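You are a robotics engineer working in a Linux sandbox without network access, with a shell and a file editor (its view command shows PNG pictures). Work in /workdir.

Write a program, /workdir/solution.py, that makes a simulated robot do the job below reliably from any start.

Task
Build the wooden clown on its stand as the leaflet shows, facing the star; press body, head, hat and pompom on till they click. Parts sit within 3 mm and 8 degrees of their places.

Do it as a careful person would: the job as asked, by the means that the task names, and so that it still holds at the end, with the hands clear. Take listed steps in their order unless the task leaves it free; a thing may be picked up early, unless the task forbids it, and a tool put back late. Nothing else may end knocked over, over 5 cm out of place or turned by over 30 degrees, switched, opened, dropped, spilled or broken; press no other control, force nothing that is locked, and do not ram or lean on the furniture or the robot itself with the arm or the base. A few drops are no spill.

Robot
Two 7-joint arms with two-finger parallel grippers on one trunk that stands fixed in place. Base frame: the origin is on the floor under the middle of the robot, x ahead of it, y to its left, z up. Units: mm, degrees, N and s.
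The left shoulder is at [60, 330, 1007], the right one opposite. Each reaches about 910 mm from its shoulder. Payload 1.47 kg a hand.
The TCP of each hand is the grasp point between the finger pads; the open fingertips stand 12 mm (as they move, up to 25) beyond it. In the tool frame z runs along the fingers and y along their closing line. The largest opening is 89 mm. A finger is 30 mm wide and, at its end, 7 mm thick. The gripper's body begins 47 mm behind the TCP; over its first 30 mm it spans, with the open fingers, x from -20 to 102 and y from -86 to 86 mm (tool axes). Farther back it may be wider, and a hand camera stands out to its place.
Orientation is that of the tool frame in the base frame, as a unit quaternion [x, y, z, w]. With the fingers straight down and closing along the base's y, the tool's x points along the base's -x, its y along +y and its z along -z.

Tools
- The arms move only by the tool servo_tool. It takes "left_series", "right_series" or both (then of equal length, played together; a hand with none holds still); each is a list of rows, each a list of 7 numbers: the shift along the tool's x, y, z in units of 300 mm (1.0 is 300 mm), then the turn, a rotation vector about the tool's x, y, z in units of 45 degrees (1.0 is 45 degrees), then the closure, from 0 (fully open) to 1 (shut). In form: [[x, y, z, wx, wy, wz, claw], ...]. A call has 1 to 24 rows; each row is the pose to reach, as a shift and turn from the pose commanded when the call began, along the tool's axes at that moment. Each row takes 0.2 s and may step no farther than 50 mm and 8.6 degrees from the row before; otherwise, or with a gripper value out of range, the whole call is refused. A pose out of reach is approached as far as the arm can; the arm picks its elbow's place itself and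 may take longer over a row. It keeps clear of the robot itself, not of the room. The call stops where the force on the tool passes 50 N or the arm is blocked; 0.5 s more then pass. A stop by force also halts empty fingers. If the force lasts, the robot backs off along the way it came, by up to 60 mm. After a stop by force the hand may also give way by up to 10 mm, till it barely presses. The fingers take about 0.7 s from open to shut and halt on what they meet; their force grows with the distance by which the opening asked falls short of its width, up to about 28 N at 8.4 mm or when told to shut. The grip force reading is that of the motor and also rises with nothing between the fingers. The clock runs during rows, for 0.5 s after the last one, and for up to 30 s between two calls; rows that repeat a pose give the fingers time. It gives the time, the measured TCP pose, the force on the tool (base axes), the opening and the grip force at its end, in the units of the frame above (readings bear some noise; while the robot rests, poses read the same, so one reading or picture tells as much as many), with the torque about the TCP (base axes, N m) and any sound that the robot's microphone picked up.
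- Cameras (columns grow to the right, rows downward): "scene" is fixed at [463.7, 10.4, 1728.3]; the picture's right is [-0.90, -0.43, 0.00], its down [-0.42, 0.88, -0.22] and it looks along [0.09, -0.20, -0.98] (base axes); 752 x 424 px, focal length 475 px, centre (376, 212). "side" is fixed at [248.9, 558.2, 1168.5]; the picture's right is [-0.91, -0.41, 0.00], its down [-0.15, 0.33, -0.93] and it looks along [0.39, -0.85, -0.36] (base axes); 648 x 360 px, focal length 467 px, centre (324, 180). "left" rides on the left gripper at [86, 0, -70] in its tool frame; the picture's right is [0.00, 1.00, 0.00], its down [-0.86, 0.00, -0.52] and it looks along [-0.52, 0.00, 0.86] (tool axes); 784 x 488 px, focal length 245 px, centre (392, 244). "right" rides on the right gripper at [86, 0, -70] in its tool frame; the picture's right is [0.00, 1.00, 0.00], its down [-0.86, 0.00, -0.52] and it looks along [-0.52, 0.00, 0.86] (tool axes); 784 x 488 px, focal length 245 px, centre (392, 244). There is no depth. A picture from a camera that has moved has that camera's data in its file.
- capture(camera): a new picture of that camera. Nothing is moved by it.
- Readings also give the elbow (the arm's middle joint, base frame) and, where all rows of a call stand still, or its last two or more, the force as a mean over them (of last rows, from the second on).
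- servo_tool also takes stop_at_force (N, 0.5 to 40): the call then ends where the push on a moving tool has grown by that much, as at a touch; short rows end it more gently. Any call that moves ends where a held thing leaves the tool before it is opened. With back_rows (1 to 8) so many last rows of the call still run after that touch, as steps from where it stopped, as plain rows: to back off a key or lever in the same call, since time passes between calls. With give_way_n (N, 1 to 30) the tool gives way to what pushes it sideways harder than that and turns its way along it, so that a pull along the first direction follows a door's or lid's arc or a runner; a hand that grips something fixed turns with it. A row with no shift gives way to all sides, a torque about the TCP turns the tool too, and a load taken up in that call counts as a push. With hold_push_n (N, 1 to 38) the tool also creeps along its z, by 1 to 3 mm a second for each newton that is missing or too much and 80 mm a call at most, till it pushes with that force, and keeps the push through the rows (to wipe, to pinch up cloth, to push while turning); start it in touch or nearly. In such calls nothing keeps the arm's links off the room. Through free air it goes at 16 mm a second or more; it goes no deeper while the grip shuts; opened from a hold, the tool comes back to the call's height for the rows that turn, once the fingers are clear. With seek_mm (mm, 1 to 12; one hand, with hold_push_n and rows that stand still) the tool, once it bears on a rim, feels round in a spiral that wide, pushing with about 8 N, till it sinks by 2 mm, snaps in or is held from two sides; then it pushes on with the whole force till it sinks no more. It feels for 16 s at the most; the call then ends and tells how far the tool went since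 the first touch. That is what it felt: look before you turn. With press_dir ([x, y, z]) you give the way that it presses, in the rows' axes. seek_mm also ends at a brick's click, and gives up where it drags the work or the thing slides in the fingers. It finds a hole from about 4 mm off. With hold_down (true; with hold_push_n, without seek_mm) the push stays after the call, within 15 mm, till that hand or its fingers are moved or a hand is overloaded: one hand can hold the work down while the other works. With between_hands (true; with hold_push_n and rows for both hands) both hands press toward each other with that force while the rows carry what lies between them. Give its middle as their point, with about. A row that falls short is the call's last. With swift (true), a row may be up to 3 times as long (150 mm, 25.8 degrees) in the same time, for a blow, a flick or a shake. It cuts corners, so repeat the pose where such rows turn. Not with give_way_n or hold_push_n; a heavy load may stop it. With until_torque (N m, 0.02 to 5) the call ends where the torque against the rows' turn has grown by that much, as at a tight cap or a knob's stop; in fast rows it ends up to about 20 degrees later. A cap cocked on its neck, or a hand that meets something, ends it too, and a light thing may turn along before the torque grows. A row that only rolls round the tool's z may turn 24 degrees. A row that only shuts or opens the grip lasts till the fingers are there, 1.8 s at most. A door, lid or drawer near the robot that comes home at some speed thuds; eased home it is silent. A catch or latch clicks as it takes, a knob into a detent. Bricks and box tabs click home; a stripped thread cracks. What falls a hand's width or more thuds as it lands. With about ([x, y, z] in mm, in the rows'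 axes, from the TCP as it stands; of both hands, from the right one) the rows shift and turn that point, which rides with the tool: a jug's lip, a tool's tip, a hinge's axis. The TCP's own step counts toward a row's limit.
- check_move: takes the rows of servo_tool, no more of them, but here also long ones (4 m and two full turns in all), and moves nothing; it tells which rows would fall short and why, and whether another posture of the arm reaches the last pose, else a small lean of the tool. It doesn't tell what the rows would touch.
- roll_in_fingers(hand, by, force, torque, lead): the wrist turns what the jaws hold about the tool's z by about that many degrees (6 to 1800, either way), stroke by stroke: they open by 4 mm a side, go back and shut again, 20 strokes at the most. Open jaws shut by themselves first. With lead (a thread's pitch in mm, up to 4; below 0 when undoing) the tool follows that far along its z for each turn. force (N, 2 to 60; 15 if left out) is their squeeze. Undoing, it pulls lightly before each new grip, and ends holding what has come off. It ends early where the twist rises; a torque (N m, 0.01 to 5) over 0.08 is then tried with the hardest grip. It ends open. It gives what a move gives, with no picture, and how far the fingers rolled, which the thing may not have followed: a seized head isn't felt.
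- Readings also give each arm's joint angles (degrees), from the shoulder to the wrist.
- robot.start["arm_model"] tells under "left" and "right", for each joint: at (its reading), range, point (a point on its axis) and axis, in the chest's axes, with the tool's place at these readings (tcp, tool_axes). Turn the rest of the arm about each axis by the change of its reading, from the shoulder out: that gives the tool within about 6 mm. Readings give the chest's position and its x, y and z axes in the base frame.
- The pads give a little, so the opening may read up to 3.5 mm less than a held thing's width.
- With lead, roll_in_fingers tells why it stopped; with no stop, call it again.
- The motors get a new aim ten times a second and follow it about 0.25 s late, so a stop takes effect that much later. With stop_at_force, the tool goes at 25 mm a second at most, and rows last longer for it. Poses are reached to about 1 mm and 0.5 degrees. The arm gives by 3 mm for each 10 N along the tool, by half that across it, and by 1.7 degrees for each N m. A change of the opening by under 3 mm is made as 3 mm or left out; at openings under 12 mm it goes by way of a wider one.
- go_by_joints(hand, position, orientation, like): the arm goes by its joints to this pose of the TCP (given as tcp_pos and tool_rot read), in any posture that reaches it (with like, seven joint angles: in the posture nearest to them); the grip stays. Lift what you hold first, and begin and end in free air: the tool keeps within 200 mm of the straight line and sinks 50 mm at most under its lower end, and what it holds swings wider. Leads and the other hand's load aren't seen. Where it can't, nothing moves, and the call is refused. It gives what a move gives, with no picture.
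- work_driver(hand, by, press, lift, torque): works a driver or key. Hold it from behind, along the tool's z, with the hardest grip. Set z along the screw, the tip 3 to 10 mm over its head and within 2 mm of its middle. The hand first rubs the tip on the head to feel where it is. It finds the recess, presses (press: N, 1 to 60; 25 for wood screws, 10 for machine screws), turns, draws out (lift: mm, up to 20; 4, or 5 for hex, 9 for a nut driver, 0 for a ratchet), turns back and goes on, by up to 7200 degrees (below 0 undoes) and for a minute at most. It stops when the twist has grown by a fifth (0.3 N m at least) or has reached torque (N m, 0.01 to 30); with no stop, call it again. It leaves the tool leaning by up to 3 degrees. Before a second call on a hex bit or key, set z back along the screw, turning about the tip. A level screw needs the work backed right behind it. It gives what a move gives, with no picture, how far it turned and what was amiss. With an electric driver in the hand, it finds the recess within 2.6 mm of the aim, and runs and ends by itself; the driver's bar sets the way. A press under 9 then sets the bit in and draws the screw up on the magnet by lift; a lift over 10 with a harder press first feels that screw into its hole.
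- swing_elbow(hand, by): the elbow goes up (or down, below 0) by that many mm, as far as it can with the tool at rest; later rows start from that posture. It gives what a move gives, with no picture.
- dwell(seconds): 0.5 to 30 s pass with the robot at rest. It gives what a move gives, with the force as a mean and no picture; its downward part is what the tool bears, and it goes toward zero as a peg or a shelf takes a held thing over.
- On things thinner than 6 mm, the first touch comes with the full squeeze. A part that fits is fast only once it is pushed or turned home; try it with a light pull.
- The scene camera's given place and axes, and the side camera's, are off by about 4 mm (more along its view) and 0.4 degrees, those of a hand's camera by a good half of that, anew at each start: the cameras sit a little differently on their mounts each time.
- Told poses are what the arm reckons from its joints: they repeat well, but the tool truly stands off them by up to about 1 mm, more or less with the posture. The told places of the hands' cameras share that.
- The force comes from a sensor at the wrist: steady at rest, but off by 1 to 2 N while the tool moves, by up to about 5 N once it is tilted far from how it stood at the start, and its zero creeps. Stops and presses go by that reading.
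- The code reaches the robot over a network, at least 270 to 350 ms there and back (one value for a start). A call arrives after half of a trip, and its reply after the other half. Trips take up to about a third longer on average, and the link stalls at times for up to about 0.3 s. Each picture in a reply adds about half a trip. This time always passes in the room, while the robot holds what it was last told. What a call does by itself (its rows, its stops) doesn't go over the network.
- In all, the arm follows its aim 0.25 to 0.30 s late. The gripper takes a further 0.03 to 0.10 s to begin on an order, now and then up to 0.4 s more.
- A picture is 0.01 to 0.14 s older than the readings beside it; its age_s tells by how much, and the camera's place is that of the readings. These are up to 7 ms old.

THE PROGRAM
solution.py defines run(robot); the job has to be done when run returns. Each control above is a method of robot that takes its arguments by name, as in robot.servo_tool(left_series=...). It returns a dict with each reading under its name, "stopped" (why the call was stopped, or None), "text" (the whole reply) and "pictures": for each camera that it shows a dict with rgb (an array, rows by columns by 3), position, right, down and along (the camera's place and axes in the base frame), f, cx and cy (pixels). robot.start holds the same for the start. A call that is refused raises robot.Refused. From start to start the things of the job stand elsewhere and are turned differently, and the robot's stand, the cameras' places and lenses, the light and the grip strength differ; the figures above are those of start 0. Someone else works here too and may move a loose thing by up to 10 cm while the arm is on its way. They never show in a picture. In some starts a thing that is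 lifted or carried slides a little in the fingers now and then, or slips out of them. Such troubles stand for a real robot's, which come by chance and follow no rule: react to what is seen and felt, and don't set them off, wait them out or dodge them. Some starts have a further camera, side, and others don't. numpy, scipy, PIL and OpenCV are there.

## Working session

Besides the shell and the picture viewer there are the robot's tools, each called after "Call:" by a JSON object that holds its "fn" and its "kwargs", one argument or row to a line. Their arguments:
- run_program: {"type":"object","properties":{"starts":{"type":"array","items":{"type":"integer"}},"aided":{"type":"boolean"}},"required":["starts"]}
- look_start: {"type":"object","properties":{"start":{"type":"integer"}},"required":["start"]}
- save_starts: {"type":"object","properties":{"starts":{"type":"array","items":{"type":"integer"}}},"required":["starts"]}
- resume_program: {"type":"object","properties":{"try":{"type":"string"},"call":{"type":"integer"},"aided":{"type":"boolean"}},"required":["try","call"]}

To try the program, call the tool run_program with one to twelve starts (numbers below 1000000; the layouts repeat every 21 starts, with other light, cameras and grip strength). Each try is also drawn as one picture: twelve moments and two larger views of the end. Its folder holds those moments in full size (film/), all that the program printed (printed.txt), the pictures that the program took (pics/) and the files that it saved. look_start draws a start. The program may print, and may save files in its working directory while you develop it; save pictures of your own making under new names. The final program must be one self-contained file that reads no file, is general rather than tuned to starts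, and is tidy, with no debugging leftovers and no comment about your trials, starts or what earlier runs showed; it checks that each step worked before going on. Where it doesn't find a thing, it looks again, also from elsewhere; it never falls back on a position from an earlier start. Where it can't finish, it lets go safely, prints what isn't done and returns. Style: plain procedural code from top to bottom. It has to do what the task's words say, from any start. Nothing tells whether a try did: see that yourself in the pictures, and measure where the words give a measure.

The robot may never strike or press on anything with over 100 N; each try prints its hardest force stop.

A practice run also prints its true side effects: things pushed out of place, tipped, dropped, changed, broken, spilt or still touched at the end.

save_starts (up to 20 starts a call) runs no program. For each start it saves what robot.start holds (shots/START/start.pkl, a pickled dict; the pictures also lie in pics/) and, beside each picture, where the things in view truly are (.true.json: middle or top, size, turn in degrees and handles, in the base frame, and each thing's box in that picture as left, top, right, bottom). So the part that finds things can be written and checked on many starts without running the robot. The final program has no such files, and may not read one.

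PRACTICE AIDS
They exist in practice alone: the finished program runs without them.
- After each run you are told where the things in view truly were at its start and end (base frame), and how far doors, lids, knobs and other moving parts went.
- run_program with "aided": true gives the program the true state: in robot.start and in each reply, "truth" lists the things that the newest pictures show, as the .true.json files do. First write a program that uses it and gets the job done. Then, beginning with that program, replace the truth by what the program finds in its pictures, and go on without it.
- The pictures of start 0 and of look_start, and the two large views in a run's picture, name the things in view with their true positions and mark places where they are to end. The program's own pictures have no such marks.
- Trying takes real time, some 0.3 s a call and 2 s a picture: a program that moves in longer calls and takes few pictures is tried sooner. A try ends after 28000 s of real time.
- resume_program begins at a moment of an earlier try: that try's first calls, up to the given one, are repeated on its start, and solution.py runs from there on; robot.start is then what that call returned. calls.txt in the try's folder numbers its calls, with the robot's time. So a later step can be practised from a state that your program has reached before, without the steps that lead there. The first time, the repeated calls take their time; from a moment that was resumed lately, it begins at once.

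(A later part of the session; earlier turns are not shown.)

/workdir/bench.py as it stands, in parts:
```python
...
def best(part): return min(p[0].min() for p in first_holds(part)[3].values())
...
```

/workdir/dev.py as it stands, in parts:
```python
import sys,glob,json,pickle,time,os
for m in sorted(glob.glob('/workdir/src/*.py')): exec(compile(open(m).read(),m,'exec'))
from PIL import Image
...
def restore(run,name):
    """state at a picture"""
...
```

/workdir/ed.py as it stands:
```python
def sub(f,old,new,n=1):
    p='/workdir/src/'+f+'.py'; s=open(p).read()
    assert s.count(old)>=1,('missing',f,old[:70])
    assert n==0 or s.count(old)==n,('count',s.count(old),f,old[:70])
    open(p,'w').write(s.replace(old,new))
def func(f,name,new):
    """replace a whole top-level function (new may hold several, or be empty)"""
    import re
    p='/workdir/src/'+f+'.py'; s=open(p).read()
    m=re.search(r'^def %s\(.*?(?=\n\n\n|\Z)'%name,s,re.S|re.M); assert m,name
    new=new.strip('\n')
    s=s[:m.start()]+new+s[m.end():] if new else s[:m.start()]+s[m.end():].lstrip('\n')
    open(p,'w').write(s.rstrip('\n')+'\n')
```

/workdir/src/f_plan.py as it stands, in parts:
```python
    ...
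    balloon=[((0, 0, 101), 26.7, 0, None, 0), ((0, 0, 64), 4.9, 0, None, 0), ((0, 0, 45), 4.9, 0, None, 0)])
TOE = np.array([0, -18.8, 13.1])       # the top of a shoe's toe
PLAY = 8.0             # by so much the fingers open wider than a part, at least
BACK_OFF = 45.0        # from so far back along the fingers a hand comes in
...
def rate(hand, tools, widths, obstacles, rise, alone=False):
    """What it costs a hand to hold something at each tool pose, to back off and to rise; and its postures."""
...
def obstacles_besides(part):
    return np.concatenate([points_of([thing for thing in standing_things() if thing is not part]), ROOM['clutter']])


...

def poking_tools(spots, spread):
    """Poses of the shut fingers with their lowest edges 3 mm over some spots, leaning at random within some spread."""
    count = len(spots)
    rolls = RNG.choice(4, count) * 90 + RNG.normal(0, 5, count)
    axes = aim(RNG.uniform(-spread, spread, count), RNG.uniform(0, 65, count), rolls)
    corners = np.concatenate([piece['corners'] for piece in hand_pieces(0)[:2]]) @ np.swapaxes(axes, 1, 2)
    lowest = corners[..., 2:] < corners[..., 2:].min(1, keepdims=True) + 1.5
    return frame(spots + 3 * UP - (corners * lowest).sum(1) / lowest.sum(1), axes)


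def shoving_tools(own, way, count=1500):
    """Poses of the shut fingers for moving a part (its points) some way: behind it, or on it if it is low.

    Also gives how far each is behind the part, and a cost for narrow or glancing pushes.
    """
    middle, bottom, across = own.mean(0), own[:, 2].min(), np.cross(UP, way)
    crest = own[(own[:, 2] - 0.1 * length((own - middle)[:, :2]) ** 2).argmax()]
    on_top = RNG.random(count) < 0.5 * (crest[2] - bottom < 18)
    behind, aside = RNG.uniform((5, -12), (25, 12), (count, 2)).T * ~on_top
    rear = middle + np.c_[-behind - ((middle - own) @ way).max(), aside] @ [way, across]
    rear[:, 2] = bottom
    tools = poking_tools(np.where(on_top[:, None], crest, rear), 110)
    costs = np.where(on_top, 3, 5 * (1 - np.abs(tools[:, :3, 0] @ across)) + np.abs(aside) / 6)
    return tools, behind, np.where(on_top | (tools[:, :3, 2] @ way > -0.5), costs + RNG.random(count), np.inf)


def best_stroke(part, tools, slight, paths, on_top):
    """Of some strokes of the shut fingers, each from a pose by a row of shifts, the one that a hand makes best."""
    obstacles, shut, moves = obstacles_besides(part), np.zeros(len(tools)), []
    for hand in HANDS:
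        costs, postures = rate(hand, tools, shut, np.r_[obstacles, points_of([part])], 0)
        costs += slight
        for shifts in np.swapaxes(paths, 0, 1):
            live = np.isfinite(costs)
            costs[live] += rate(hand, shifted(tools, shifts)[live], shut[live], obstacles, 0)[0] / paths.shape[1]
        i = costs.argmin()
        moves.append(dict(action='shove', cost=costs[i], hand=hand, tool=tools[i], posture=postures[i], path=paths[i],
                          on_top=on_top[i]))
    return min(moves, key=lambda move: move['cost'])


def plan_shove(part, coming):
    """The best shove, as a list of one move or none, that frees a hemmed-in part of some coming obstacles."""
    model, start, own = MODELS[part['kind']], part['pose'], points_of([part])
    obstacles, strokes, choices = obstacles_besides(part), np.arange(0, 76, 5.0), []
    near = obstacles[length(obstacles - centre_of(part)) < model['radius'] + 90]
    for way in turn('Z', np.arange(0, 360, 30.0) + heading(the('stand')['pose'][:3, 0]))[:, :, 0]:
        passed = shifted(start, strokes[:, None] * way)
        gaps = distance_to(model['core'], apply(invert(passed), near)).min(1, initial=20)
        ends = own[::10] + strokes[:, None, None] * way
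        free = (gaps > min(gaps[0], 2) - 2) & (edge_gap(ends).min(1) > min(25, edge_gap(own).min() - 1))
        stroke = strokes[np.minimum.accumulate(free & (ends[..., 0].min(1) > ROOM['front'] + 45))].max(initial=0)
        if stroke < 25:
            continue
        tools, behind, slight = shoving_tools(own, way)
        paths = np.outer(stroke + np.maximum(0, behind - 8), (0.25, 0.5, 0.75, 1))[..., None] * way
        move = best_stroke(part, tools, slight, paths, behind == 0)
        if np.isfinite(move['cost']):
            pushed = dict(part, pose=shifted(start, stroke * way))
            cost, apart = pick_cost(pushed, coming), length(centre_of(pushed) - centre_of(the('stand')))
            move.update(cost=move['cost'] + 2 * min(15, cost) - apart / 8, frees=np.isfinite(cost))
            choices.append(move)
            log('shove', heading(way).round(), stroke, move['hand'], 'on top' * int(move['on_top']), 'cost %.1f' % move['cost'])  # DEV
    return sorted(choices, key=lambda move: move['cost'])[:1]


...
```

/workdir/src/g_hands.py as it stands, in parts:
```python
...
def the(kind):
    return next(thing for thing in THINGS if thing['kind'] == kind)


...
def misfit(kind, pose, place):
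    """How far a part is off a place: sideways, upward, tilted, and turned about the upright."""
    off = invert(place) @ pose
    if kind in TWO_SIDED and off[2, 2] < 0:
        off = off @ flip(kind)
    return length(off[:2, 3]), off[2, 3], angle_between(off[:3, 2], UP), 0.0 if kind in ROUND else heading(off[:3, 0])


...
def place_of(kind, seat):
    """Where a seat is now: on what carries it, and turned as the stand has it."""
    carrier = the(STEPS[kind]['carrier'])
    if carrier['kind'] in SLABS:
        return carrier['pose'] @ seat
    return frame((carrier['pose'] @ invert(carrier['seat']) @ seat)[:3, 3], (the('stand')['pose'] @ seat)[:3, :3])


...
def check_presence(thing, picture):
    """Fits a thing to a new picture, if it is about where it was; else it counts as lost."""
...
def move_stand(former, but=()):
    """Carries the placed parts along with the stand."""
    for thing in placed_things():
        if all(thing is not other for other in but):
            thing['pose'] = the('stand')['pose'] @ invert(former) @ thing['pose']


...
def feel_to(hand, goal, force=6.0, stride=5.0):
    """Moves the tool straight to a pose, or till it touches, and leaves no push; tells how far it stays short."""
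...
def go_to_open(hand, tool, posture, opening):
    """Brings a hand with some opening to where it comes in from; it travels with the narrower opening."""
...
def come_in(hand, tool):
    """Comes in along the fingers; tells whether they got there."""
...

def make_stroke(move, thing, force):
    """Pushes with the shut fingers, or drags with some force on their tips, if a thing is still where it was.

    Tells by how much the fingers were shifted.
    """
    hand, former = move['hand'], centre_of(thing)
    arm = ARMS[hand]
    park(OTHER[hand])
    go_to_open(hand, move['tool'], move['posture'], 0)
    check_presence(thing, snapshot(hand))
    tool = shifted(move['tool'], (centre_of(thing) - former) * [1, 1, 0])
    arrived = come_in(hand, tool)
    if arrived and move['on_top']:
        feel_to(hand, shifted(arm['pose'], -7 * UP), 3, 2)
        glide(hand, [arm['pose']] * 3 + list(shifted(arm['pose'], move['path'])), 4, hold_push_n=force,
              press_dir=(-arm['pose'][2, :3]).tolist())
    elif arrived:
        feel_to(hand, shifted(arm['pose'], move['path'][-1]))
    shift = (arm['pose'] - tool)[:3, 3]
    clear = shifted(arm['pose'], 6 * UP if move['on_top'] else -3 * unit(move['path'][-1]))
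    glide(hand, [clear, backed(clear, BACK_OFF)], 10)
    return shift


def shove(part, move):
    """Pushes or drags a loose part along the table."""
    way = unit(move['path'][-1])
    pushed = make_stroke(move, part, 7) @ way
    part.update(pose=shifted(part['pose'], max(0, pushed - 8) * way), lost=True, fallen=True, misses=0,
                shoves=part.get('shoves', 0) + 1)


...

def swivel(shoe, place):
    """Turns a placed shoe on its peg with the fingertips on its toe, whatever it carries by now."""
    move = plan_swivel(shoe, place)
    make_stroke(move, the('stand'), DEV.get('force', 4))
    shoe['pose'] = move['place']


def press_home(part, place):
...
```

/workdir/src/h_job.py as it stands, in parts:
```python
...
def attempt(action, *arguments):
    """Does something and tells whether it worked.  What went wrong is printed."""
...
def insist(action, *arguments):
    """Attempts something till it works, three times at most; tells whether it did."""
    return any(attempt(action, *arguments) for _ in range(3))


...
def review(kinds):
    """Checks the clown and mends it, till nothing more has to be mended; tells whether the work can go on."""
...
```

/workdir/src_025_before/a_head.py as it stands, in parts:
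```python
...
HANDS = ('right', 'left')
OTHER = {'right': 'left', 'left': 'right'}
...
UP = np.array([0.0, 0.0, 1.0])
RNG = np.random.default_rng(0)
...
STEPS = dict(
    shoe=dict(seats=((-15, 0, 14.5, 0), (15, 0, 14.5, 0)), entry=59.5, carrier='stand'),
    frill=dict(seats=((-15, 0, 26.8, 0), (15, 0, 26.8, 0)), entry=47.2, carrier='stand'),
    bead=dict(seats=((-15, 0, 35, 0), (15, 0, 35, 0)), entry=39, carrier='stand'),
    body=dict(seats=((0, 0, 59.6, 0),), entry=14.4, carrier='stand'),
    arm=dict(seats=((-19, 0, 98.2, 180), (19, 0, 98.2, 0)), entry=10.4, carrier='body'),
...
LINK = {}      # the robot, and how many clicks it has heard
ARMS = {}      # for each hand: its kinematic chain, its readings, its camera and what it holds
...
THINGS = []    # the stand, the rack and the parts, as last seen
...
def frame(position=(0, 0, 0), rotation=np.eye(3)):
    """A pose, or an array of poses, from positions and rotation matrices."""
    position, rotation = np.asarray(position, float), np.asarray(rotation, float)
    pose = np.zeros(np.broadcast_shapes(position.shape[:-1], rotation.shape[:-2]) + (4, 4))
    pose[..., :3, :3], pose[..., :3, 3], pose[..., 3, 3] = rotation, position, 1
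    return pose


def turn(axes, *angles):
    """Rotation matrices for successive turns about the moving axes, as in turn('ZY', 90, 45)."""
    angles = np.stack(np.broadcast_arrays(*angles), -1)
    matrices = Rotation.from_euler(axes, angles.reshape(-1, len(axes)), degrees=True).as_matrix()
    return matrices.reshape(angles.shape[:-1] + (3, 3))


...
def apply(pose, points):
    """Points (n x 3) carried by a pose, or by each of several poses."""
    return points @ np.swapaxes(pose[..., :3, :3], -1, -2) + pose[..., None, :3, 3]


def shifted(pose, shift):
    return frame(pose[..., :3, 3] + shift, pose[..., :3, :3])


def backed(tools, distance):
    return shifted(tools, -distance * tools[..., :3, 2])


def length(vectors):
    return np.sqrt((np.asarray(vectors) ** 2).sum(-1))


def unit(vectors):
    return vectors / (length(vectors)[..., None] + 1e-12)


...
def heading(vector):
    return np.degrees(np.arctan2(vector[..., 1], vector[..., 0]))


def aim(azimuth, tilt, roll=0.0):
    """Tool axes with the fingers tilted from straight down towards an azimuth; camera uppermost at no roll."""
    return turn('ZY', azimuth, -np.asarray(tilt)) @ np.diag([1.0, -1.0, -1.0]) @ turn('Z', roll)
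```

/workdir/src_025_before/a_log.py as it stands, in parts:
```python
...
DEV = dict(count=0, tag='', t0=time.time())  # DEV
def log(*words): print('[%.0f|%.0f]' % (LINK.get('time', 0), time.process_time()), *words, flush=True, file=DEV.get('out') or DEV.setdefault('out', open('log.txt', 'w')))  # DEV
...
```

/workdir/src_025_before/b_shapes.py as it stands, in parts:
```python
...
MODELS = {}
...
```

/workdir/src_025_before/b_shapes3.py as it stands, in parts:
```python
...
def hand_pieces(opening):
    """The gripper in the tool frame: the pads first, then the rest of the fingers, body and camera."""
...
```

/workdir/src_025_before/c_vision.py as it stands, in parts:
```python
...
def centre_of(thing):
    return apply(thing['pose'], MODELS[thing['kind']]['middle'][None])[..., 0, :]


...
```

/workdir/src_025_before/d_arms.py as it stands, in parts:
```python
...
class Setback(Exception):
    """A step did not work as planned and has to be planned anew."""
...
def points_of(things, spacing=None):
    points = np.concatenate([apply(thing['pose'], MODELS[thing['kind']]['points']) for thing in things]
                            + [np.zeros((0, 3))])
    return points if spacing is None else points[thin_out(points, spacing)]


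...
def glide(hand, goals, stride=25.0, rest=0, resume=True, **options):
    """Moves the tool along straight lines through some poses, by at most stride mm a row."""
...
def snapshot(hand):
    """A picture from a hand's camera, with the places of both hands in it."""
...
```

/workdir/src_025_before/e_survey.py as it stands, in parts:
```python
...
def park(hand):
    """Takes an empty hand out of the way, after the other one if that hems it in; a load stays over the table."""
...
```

```bash
cd /workdir; cat > /tmp/e2.py <<'EOF'
import sys; sys.path.insert(0,'/workdir')
from ed import *
func('f_plan', 'poking_tools', '''
def poking_axes(count, spread):
    """Tool axes that lean at random within some spread of azimuths, and the corners of the shut pads turned by them."""
    rolls = RNG.choice(4, count) * 90 + RNG.normal(0, 5, count)
    axes = aim(RNG.uniform(-spread, spread, count), RNG.uniform(0, 65, count), rolls)
    return axes, np.concatenate([piece['corners'] for piece in hand_pieces(0)[:2]]) @ np.swapaxes(axes, 1, 2)
''')
sub('f_plan', '''    on_top = RNG.random(count) < 0.5 * (crest''', '''    axes, corners = poking_axes(count, 110)
    on_top = RNG.random(count) < 0.5 * (crest''')
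sub('f_plan', '''    tools = poking_tools(np.where(on_top[:, None], crest, rear), 110)
    costs = np.where(on_top, 3, 5 * (1 - np.abs(tools[:, :3, 0] @ across)) + np.abs(aside) / 6)
    return tools, behind, np.where(on_top | (tools[:, :3, 2] @ way > -0.5), costs + RNG.random(count), np.inf)
''', '''    lowest = corners[..., 2:] < corners[..., 2:].min(1, keepdims=True) + 1.5
    tools = frame(np.where(on_top[:, None], crest, rear) + 3 * UP - (corners * lowest).sum(1) / lowest.sum(1), axes)
    costs = np.where(on_top, 3, 5 * (1 - np.abs(axes[:, :, 0] @ across)) + np.abs(aside) / 6)
    return tools, behind, np.where(on_top | (axes[:, :, 2] @ way > -0.5), costs + RNG.random(count), np.inf)
''')
func('f_plan', 'best_stroke', '''
def best_stroke(own, obstacles, tools, slight, paths, on_top):
    """Of some strokes at a part (its points), each from a pose by a row of shifts, the one that a hand makes best."""
    shut, moves = np.zeros(len(tools)), []
    for hand in HANDS:
        costs, postures = rate(hand, tools, shut, np.r_[obstacles, own], 0)
        costs += slight
        for shifts in np.swapaxes(paths, 0, 1):
            live = np.isfinite(costs)
            costs[live] += rate(hand, shifted(tools, shifts)[live], shut[live], obstacles, 0)[0] / paths.shape[1]
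        i = costs.argmin()
        moves.append(dict(action='shove', cost=costs[i], hand=hand, tool=tools[i], posture=postures[i], path=paths[i],
                          on_top=on_top[i]))
    return min(moves, key=lambda move: move['cost'])
''')
sub('f_plan', 'best_stroke(part, tools, slight, paths, behind == 0)', 'best_stroke(own, obstacles, tools, slight, paths, behind == 0)')
func('f_plan', 'plan_swivel', '''
def plan_swivel(shoe, place, count=5000):
    """A stroke that pushes the toe of a placed shoe round its peg towards its place, clear of the other shoe."""
    side, toe, own = np.sign(shoe['seat'][0, 3]), MODELS['shoe']['pieces'][1], points_of([shoe])
    spin = side * ((side * misfit('shoe', shoe['pose'], place)[3] + 90) % 360 - 90)
    if 'goal' in DEV: spin = spin - side * DEV['goal']; place = place @ frame(rotation=turn('Z', side * DEV.pop('goal')))  # DEV
    obstacles = np.r_[obstacles_besides(shoe), own[length((own - place[:3, 3])[:, :2]) < 11]]
    for swing in np.clip(spin, (-60, -30), (60, 30)):
        poses = place @ frame(rotation=turn('Z', spin - np.linspace(0, swing, 5)))
        toes, rim = apply(poses, toe['middle'][None])[:, 0], apply(poses[0], toe['corners'])
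        slants, dips = RNG.uniform((abs(swing) / 2 - 60, 0), (60 - abs(swing) / 2, 25), (count, 2)).T
        normals = turn('ZY', heading(toes[-1] - toes[0]) + slants, dips)[:, :, 0]
        axes, corners = poking_axes(count, 180)
        tips = corners[np.arange(count), (corners * normals[:, None]).sum(2).argmax(1)]
        leads = 7 * normals * [1, 1, 0]
        tools = frame(rim[(normals @ rim.T).argmin(1)] - tips - leads, axes)
        move = best_stroke(own, obstacles, tools, (slants / 30) ** 2 + dips / 20, leads[:, None] + toes - toes[0],
                           np.zeros(count, bool))
        log('plan swivel', 'spin %.0f' % spin, swing, move['hand'], 'cost %.1f' % move['cost'], move['tool'][:3, 2], move['tool'][:3, 1], move['path'][0], move['path'][-1])  # DEV
        if np.isfinite(move['cost']):
            return dict(move, place=poses[-1], whole=swing == spin)
    raise Setback('no hand gets at the shoe in its place')
''')
sub('f_plan', '''TOE = np.array([0, -18.8, 13.1])       # the top of a shoe's toe
''', '')
func('g_hands', 'make_stroke', '''
def make_stroke(move, thing):
    """Pushes with the shut fingers, or drags under their tips, if a thing is still there; tells how far they went."""
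    hand, path, former = move['hand'], move['path'], centre_of(thing)
    arm = ARMS[hand]
    park(OTHER[hand])
    go_to_open(hand, move['tool'], move['posture'], 0)
    check_presence(thing, snapshot(hand))
    tool = shifted(move['tool'], (centre_of(thing) - former) * [1, 1, 0])
    arrived = come_in(hand, tool)
    if arrived and move['on_top']:
        feel_to(hand, shifted(arm['pose'], -7 * UP), 3, 2)
        glide(hand, [arm['pose']] * 3 + [shifted(arm['pose'], path[-1])], 4, hold_push_n=7,
              press_dir=(-arm['pose'][2, :3]).tolist())
    elif arrived:
        for goal in shifted(tool, path + (arm['pose'][2, 3] - tool[2, 3]) * UP):
            if feel_to(hand, goal) > 3:
                break
    clear = shifted(arm['pose'], 6 * UP if move['on_top'] else -3 * unit(path[-1] - path[-2]))
    went = (arm['pose'] - tool)[:3, 3] @ unit(path[-1])
    glide(hand, [clear, backed(clear, BACK_OFF)], 10)
    return went
''')
func('g_hands', 'shove', '''
def shove(part, move):
    """Pushes or drags a loose part along the table."""
    pushed = max(0, make_stroke(move, part) - 8) * unit(move['path'][-1])
    part.update(pose=shifted(part['pose'], pushed), lost=True, fallen=True, misses=0, shoves=part.get('shoves', 0) + 1)
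''')
func('g_hands', 'swivel', '''
def swivel(shoe, place):
    """Turns a placed shoe by its toe, whatever it carries by now.  Only the last stroke counts as a correction."""
    move = plan_swivel(shoe, place)
    make_stroke(move, the('stand'))
    shoe.update(pose=move['place'], corrections=shoe['corrections'] - (not move['whole']))
''')
EOF
./py /tmp/e2.py; cat > /tmp/t_sw.py <<'EOF'
from dev import *
for pic in ('p098', 'p245'):
  restore('024_start102', pic); LINK['time']=0
  shoes=[t for t in THINGS if t['kind']=='shoe']
  st=the('stand')
  for yaw in (0, 90, 180, 270):
    former=st['pose']; st['pose']=frame(former[:3,3]*[0,0,1]+[640,-40,0], turn('Z',yaw)); move_stand(former)
    if 'seat' not in the('balloon'): THINGS[:]=[t for t in THINGS if 'seat' in t or t['kind'] in('stand','rack','balloon')]
    for s,angle in ((shoes[0],-14),(shoes[1],8),(shoes[0],50),(shoes[1],110),(shoes[0],190)):
        for t in shoes: t['pose']=place_of('shoe',t['seat'])
        place=s['pose']; s['pose']=place@frame(rotation=turn('Z',np.sign(s['seat'][0,3])*angle))
        t0=time.process_time(); print(pic,'yaw',yaw,'angle',angle,end=' ')
        try: plan_swivel(s,place)
        except Setback as e: print(e)
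EOF
cp /tmp/t_sw.py t_sw.py; time ./py t_sw.py | cut -c1-170
```

```text
p098 yaw 0 angle -14 [0|5] plan swivel spin 14 14.0 right cost 5.0 [-0.01 -0.02 -1.  ] [-0.84  0.55  0.  ] [-5.56  4.19  0.  ] [-10.1    3.64   0.  ]
p098 yaw 0 angle 8 [0|13] plan swivel spin 8 8.0 right cost 2.4 [ 0.03 -0.02 -1.  ] [-0.45 -0.89  0.  ] [-6.74  0.46  0.  ] [-9.36  0.28  0.  ]
p098 yaw 0 angle 50 [0|30] plan swivel spin -50 -50.0 right cost 2.7 [-0.02 -0.01 -1.  ] [ 0.56 -0.83 -0.  ] [ 6.52 -2.52  0.  ] [20.92 -9.23  0.  ]
p098 yaw 0 angle 110 [0|40] plan swivel spin 110 60.0 right cost 2.9 [ 0.01  0.04 -1.  ] [0.32 0.95 0.05] [-2.42 -6.54  0.  ] [ -5.69 -25.05   0.  ]
p098 yaw 0 angle 190 [0|49] plan swivel spin -190 -60.0 right cost 2.8 [ 0.04 -0.   -1.  ] [-0.99  0.17 -0.04] [-5.74 -3.98  0.  ] [-23.41 -10.41   0.  ]
p098 yaw 90 angle -14 [0|54] plan swivel spin 14 14.0 right cost 5.8 [ 0.  0. -1.] [0.61 0.79 0.  ] [-4.31 -5.27  0.  ] [-3.76 -9.82  0.  ]
p098 yaw 90 angle 8 [0|65] plan swivel spin 8 8.0 right cost 2.5 [-0.01 -0.03 -1.  ] [-0.89  0.46 -0.  ] [-0.64 -6.61  0.  ] [-0.46 -9.23  0.  ]
p098 yaw 90 angle 50 [0|75] plan swivel spin -50 -50.0 right cost 2.3 [-0.02  0.06 -1.  ] [ 0.97  0.23 -0.  ] [2.25 6.63 0.  ] [ 8.96 21.03  0.  ]
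p098 yaw 90 angle 110 [0|89] plan swivel spin 110 60.0 right cost 2.6 [-0.01  0.02 -1.  ] [ 0.83  0.56 -0.  ] [ 6.48 -2.59  0.  ] [24.99 -5.86  0.  ]
p098 yaw 90 angle 190 [0|100] plan swivel spin -190 -60.0 right cost 2.8 [ 0.02 -0.   -1.  ] [-0.25 -0.97 -0.  ] [ 4.03 -5.71  0.  ] [ 10.46 -23.37   0.  ]
p098 yaw 180 angle -14 [0|106] plan swivel spin 14 14.0 left cost 6.4 [-0.06 -0.07 -1.  ] [-0.82  0.58  0.01] [ 4.87 -4.94  0.  ] [ 9.42 -4.38  0.  ]
p098 yaw 180 angle 8 [0|120] plan swivel spin 8 8.0 right cost 2.0 [-0. -0. -1.] [ 0.38  0.92 -0.  ] [ 6.9  -1.15  0.  ] [ 9.51 -0.97  0.  ]
p098 yaw 180 angle 50 [0|126] plan swivel spin -50 -50.0 right cost 2.9 [ 0.01  0.   -1.  ] [ 0.65 -0.76  0.  ] [-6.85  1.43  0.  ] [-21.25   8.14   0.  ]
p098 yaw 180 angle 110 [0|139] plan swivel spin 110 60.0 right cost 2.8 [-0.  0. -1.] [ 0.42 -0.91 -0.  ] [1.27 6.88 0.  ] [ 4.54 25.39  0.  ]
p098 yaw 180 angle 190 [0|147] plan swivel spin -190 -60.0 right cost 2.6 [ 0.01  0.04 -1.  ] [ 0.95 -0.31 -0.  ] [5.79 3.94 0.  ] [23.45 10.37  0.  ]
p098 yaw 270 angle -14 [0|152] plan swivel spin 14 14.0 right cost 6.1 [-0.1   0.05 -0.99] [0.37 0.93 0.02] [4.34 5.39 0.  ] [3.78 9.94 0.  ]
p098 yaw 270 angle 8 [0|163] plan swivel spin 8 8.0 right cost 2.2 [-0.04 -0.06 -1.  ] [-0.85  0.52  0.  ] [1.23 6.87 0.  ] [1.05 9.48 0.  ]
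p098 yaw 270 angle 50 [0|175] plan swivel spin -50 -50.0 right cost 2.4 [ 0.   -0.01 -1.  ] [ 0.98  0.21 -0.  ] [-2.32 -6.6   0.  ] [ -9.03 -21.     0.  ]
p098 yaw 270 angle 110 [0|183] plan swivel spin 110 60.0 right cost 2.9 [ 0.02  0.01 -1.  ] [-0.89 -0.46 -0.02] [-6.43  2.64  0.  ] [-24.94   5.9    0.  ]
p098 yaw 270 angle 190 [0|187] plan swivel spin -190 -60.0 right cost 3.0 [ 0.1   0.04 -0.99] [ 0.4  -0.91 -0.  ] [-3.57  5.97  0.  ] [-10.    23.64   0.  ]
p245 yaw 0 angle -14 [0|195] plan swivel spin 14 14.0 right cost 7.9 [ 0.37  0.56 -0.74] [-0.38 -0.64 -0.67] [-5.25  4.23  0.  ] [-9.8   3.68  0.  ]
p245 yaw 0 angle 8 [0|202] plan swivel spin 8 8.0 right cost 4.6 [ 0.41  0.78 -0.48] [ 0.87 -0.49 -0.05] [-5.5   3.96  0.  ] [-8.12  3.77  0.  ]
p245 yaw 0 angle 50 [0|213] plan swivel spin -50 -50.0 right cost 4.6 [-0.12  0.65 -0.75] [ 0.19 -0.73 -0.66] [ 6.8  -0.35  0.  ] [21.2  -7.07  0.  ]
p245 yaw 0 angle 110 [0|220] plan swivel spin 110 60.0 right cost inf [ 0.35 -0.19 -0.92] [-0.82  0.41 -0.4 ] [-0.6  -6.68  0.  ] [ -3.87 -25.19   0.  ]
[0|229] plan swivel spin 110 30.0 right cost inf [ 0.45 -0.44 -0.78] [-0.79 -0.6  -0.11] [ 4.28 -5.53  0.  ] [  5.13 -15.22   0.  ]
no hand gets at the shoe in its place
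p245 yaw 0 angle 190 [0|237] plan swivel spin -190 -60.0 right cost 4.9 [ 0.55 -0.35 -0.76] [ 0.67 -0.35  0.65] [-5.05 -4.44  0.  ] [-22.72 -10.87   0.  ]
p245 yaw 90 angle -14 [0|248] plan swivel spin 14 14.0 right cost inf [-0.49  0.47 -0.73] [-0.64 -0.76 -0.06] [ 0.12 -6.95  0.  ] [  0.67 -11.5    0.  ]
[0|260] plan swivel spin 14 14.0 right cost inf [-0.22  0.59 -0.78] [-0.95 -0.33  0.03] [ 2.22 -6.48  0.  ] [  2.78 -11.03   0.  ]
no hand gets at the shoe in its place
p245 yaw 90 angle 8 [0|270] plan swivel spin 8 8.0 left cost 4.8 [ 0.28 -0.85 -0.45] [-0.94 -0.34  0.05] [-2.16 -5.97  0.  ] [-1.98 -8.59  0.  ]
p245 yaw 90 angle 50 [0|279] plan swivel spin -50 -50.0 right cost 18.9 [ 0.8   0.38 -0.46] [0.45 0.13 0.88] [1.   6.61 0.  ] [ 7.71 21.01  0.  ]
p245 yaw 90 angle 110 [0|291] plan swivel spin 110 60.0 right cost inf [-0.04  0.11 -0.99] [-0.95 -0.33 -0.  ] [ 6.65 -2.18  0.  ] [25.17 -5.44  0.  ]
[0|303] plan swivel spin 110 30.0 right cost inf [ 0.85 -0.11 -0.51] [0.18 0.98 0.09] [ 5.8  -3.42  0.  ] [15.49 -2.58  0.  ]
no hand gets at the shoe in its place
p245 yaw 90 angle 190 [0|317] plan swivel spin -190 -60.0 left cost 6.4 [ 0.32  0.42 -0.85] [0.39 0.76 0.52] [ 5.3  -4.53  0.  ] [ 11.73 -22.2    0.  ]
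p245 yaw 180 angle -14 [0|330] plan swivel spin 14 14.0 right cost inf [-0.15 -0.06 -0.99] [-0.88 -0.44  0.16] [4.82 4.91 0.  ] [9.36 5.47 0.  ]
[0|343] plan swivel spin 14 14.0 left cost 7.6 [-0.36 -0.68 -0.63] [-0.37 -0.52  0.77] [ 5.23 -4.18  0.  ] [ 9.78 -3.63  0.  ]
p245 yaw 180 angle 8 [0|354] plan swivel spin 8 8.0 left cost 4.3 [-0.41 -0.75 -0.51] [-0.85  0.52 -0.07] [ 5.56 -4.21  0.  ] [ 8.18 -4.03  0.  ]
p245 yaw 180 angle 50 [0|359] plan swivel spin -50 -50.0 left cost 5.1 [ 0.06 -0.61 -0.79] [ 0.11 -0.78  0.62] [-6.72 -0.21  0.  ] [-21.12   6.5    0.  ]
p245 yaw 180 angle 110 [0|368] plan swivel spin 110 60.0 right cost inf [-0.28 -0.29 -0.91] [-0.68 -0.61  0.4 ] [0.75 6.5  0.  ] [ 4.01 25.01  0.  ]
[0|376] plan swivel spin 110 30.0 right cost inf [ 0.13  0.33 -0.94] [0.2  0.92 0.35] [-5.07  4.71  0.  ] [-5.92 14.4   0.  ]
no hand gets at the shoe in its place
p245 yaw 180 angle 190 [0|388] plan swivel spin -190 -60.0 right cost inf [ 0.49  0.3  -0.82] [0.65 0.49 0.57] [5.97 2.41 0.  ] [23.63  8.84  0.  ]
[0|401] plan swivel spin -190 -30.0 right cost 5.7 [-0.18  0.8  -0.57] [ 0.09 -0.56 -0.82] [6.14 2.16 0.  ] [15.84  3.01  0.  ]
p245 yaw 270 angle -14 [0|413] plan swivel spin 14 14.0 right cost 6.8 [ 0.6  -0.66 -0.45] [-0.74 -0.68  0.01] [4.48 4.62 0.  ] [3.92 9.17 0.  ]
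p245 yaw 270 angle 8 [0|425] plan swivel spin 8 8.0 right cost 3.6 [ 0.79 -0.4  -0.45] [-0.47 -0.88 -0.04] [2.79 6.29 0.  ] [2.6  8.91 0.  ]
p245 yaw 270 angle 50 [0|434] plan swivel spin -50 -50.0 left cost 4.4 [ 0.82  0.2  -0.54] [ 0.3  -0.95  0.1 ] [ 0.92 -6.71  0.  ] [ -5.8  -21.12   0.  ]
p245 yaw 270 angle 110 [0|441] plan swivel spin 110 60.0 right cost inf [ 0.   -0.06 -1.  ] [ 0.03  1.   -0.06] [-5.5  3.3  0. ] [-24.02   6.57   0.  ]
[0|448] plan swivel spin 110 30.0 right cost inf [ 0.36  0.68 -0.63] [0.26 0.58 0.77] [-7.   -0.05  0.  ] [-16.69  -0.89   0.  ]
no hand gets at the shoe in its place
p245 yaw 270 angle 190 [0|458] plan swivel spin -190 -60.0 right cost inf [-0.06 -0.04 -1.  ] [-0.64  0.77  0.01] [-3.39  6.04  0.  ] [-9.82 23.7   0.  ]
[0|469] plan swivel spin -190 -30.0 right cost inf [-0.04  0.18 -0.98] [ 0.33 -0.93 -0.18] [0.55 6.96 0.  ] [-0.3  16.65  0.  ]
no hand gets at the shoe in its place
real	7m49.714s
user	7m40.451s
sys	0m8.350s
```

```bash
cd /workdir; sed -i 's/def plan_swivel(shoe, place, count=5000)/def plan_swivel(shoe, place, count=4000)/' src/f_plan.py; cat > /tmp/x_sw.py <<'EOF'
def spoil(shoe, angle):
    DEV['goal'] = angle
    move = plan_swivel(shoe, place_of('shoe', shoe['seat']))
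    make_stroke(move, the('stand'))

def experiment():
    kinds = list(STEPS)
    kinds = kinds if 'seat' in the('body') else kinds[:3]
    for t in THINGS: t.setdefault('fault', None); t.setdefault('clicked', False)
    log('== first review')
    review(kinds)
    shoes = [t for t in THINGS if t['kind'] == 'shoe']
    for i, angle in ((0, -14), (1, 12), (0, 45), (1, -12)):
        attempt(spoil, shoes[i], angle)
        log('== review after', i, angle)
        review(kinds)
    for hand in HANDS: insist(park, hand)
EOF
./py mkexp.py /tmp/x_sw.py 024_start102:98 024_start102:242; awk 'length>120' src/*.py | grep -v "# DEV"
```

```text
2995 lines
```

Call:
{"fn": "resume_program", "kwargs": {
  "try": "024_start102",
  "call": 386,
  "aided": true
}}

```text
start 102: the program ran to its end; ended at 2732 s after 1101 calls; force stops 0; side effects: none; picture: runs/027_start102/film.png
truly, at the start (base frame, mm): doll stand middle [672.0, -6.0, 777.0], turned -96.0 degrees; clown shoe middle [704.0, -259.0, 747.0], turned 84.0 degrees; ankle frill middle [529.0, -69.0, 744.0], turned 40.0 degrees; striped leg bead middle [582.0, -52.0, 752.0], turned 17.0 degrees; clown arm middle [648.0, 221.0, 745.0], turned 169.0 degrees; clown shoe middle [793.0, 151.0, 747.0], turned 73.0 degrees; ankle frill middle [757.0, -61.0, 744.0], turned 99.0 degrees; striped leg bead middle [665.0, -117.0, 752.0], turned -91.0 degrees; clown arm middle [759.0, -4.0, 745.0], turned -18.0 degrees; neck ruff middle [570.0, -140.0, 744.0], turned 11.0 degrees; yarn hair ring middle [760.0, -144.0, 744.0], turned -125.0 degrees; wooden balloon middle [725.0, 117.0, 801.0], turned -90.0 degrees; clown body middle [607.0, -223.0, 759.0], turned 94.0 degrees; clown head middle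 [674.0, -381.0, 756.0], turned -157.0 degrees; clown hat middle [615.0, -332.0, 756.0], turned 68.0 degrees; pompom middle [540.0, 13.0, 748.0], turned -135.0 degrees
truly, at the end (base frame, mm): doll stand middle [680.0, -13.0, 777.0], turned -99.0 degrees; clown shoe middle [669.0, -25.0, 760.0], turned -104.0 degrees; ankle frill middle [678.0, -28.0, 771.0], turned -53.0 degrees; striped leg bead middle [683.0, 3.0, 787.0], turned 131.0 degrees; clown arm middle [648.0, 221.0, 745.0], turned 169.0 degrees; clown shoe middle [674.0, 4.0, 760.0], turned -104.0 degrees; ankle frill middle [683.0, 2.0, 771.0], turned -113.0 degrees; striped leg bead middle [678.0, -28.0, 787.0], turned -94.0 degrees; clown arm middle [666.0, -177.0, 747.0], turned 10.0 degrees; neck ruff middle [570.0, -140.0, 744.0], turned 11.0 degrees; yarn hair ring middle [760.0, -144.0, 744.0], turned -125.0 degrees; wooden balloon middle [725.0, 117.0, 801.0], turned -90.0 degrees; clown body middle [607.0, -223.0, 759.0], turned 94.0 degrees; clown head middle [674.0, -381.0, 756.0], turned -157.0 degrees; clown hat middle [615.0, -332.0, 756.0], turned 68.0 degrees; pompom middle [540.0, 13.0, 748.0], turned -135.0 degrees
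the stand is not where it was
```

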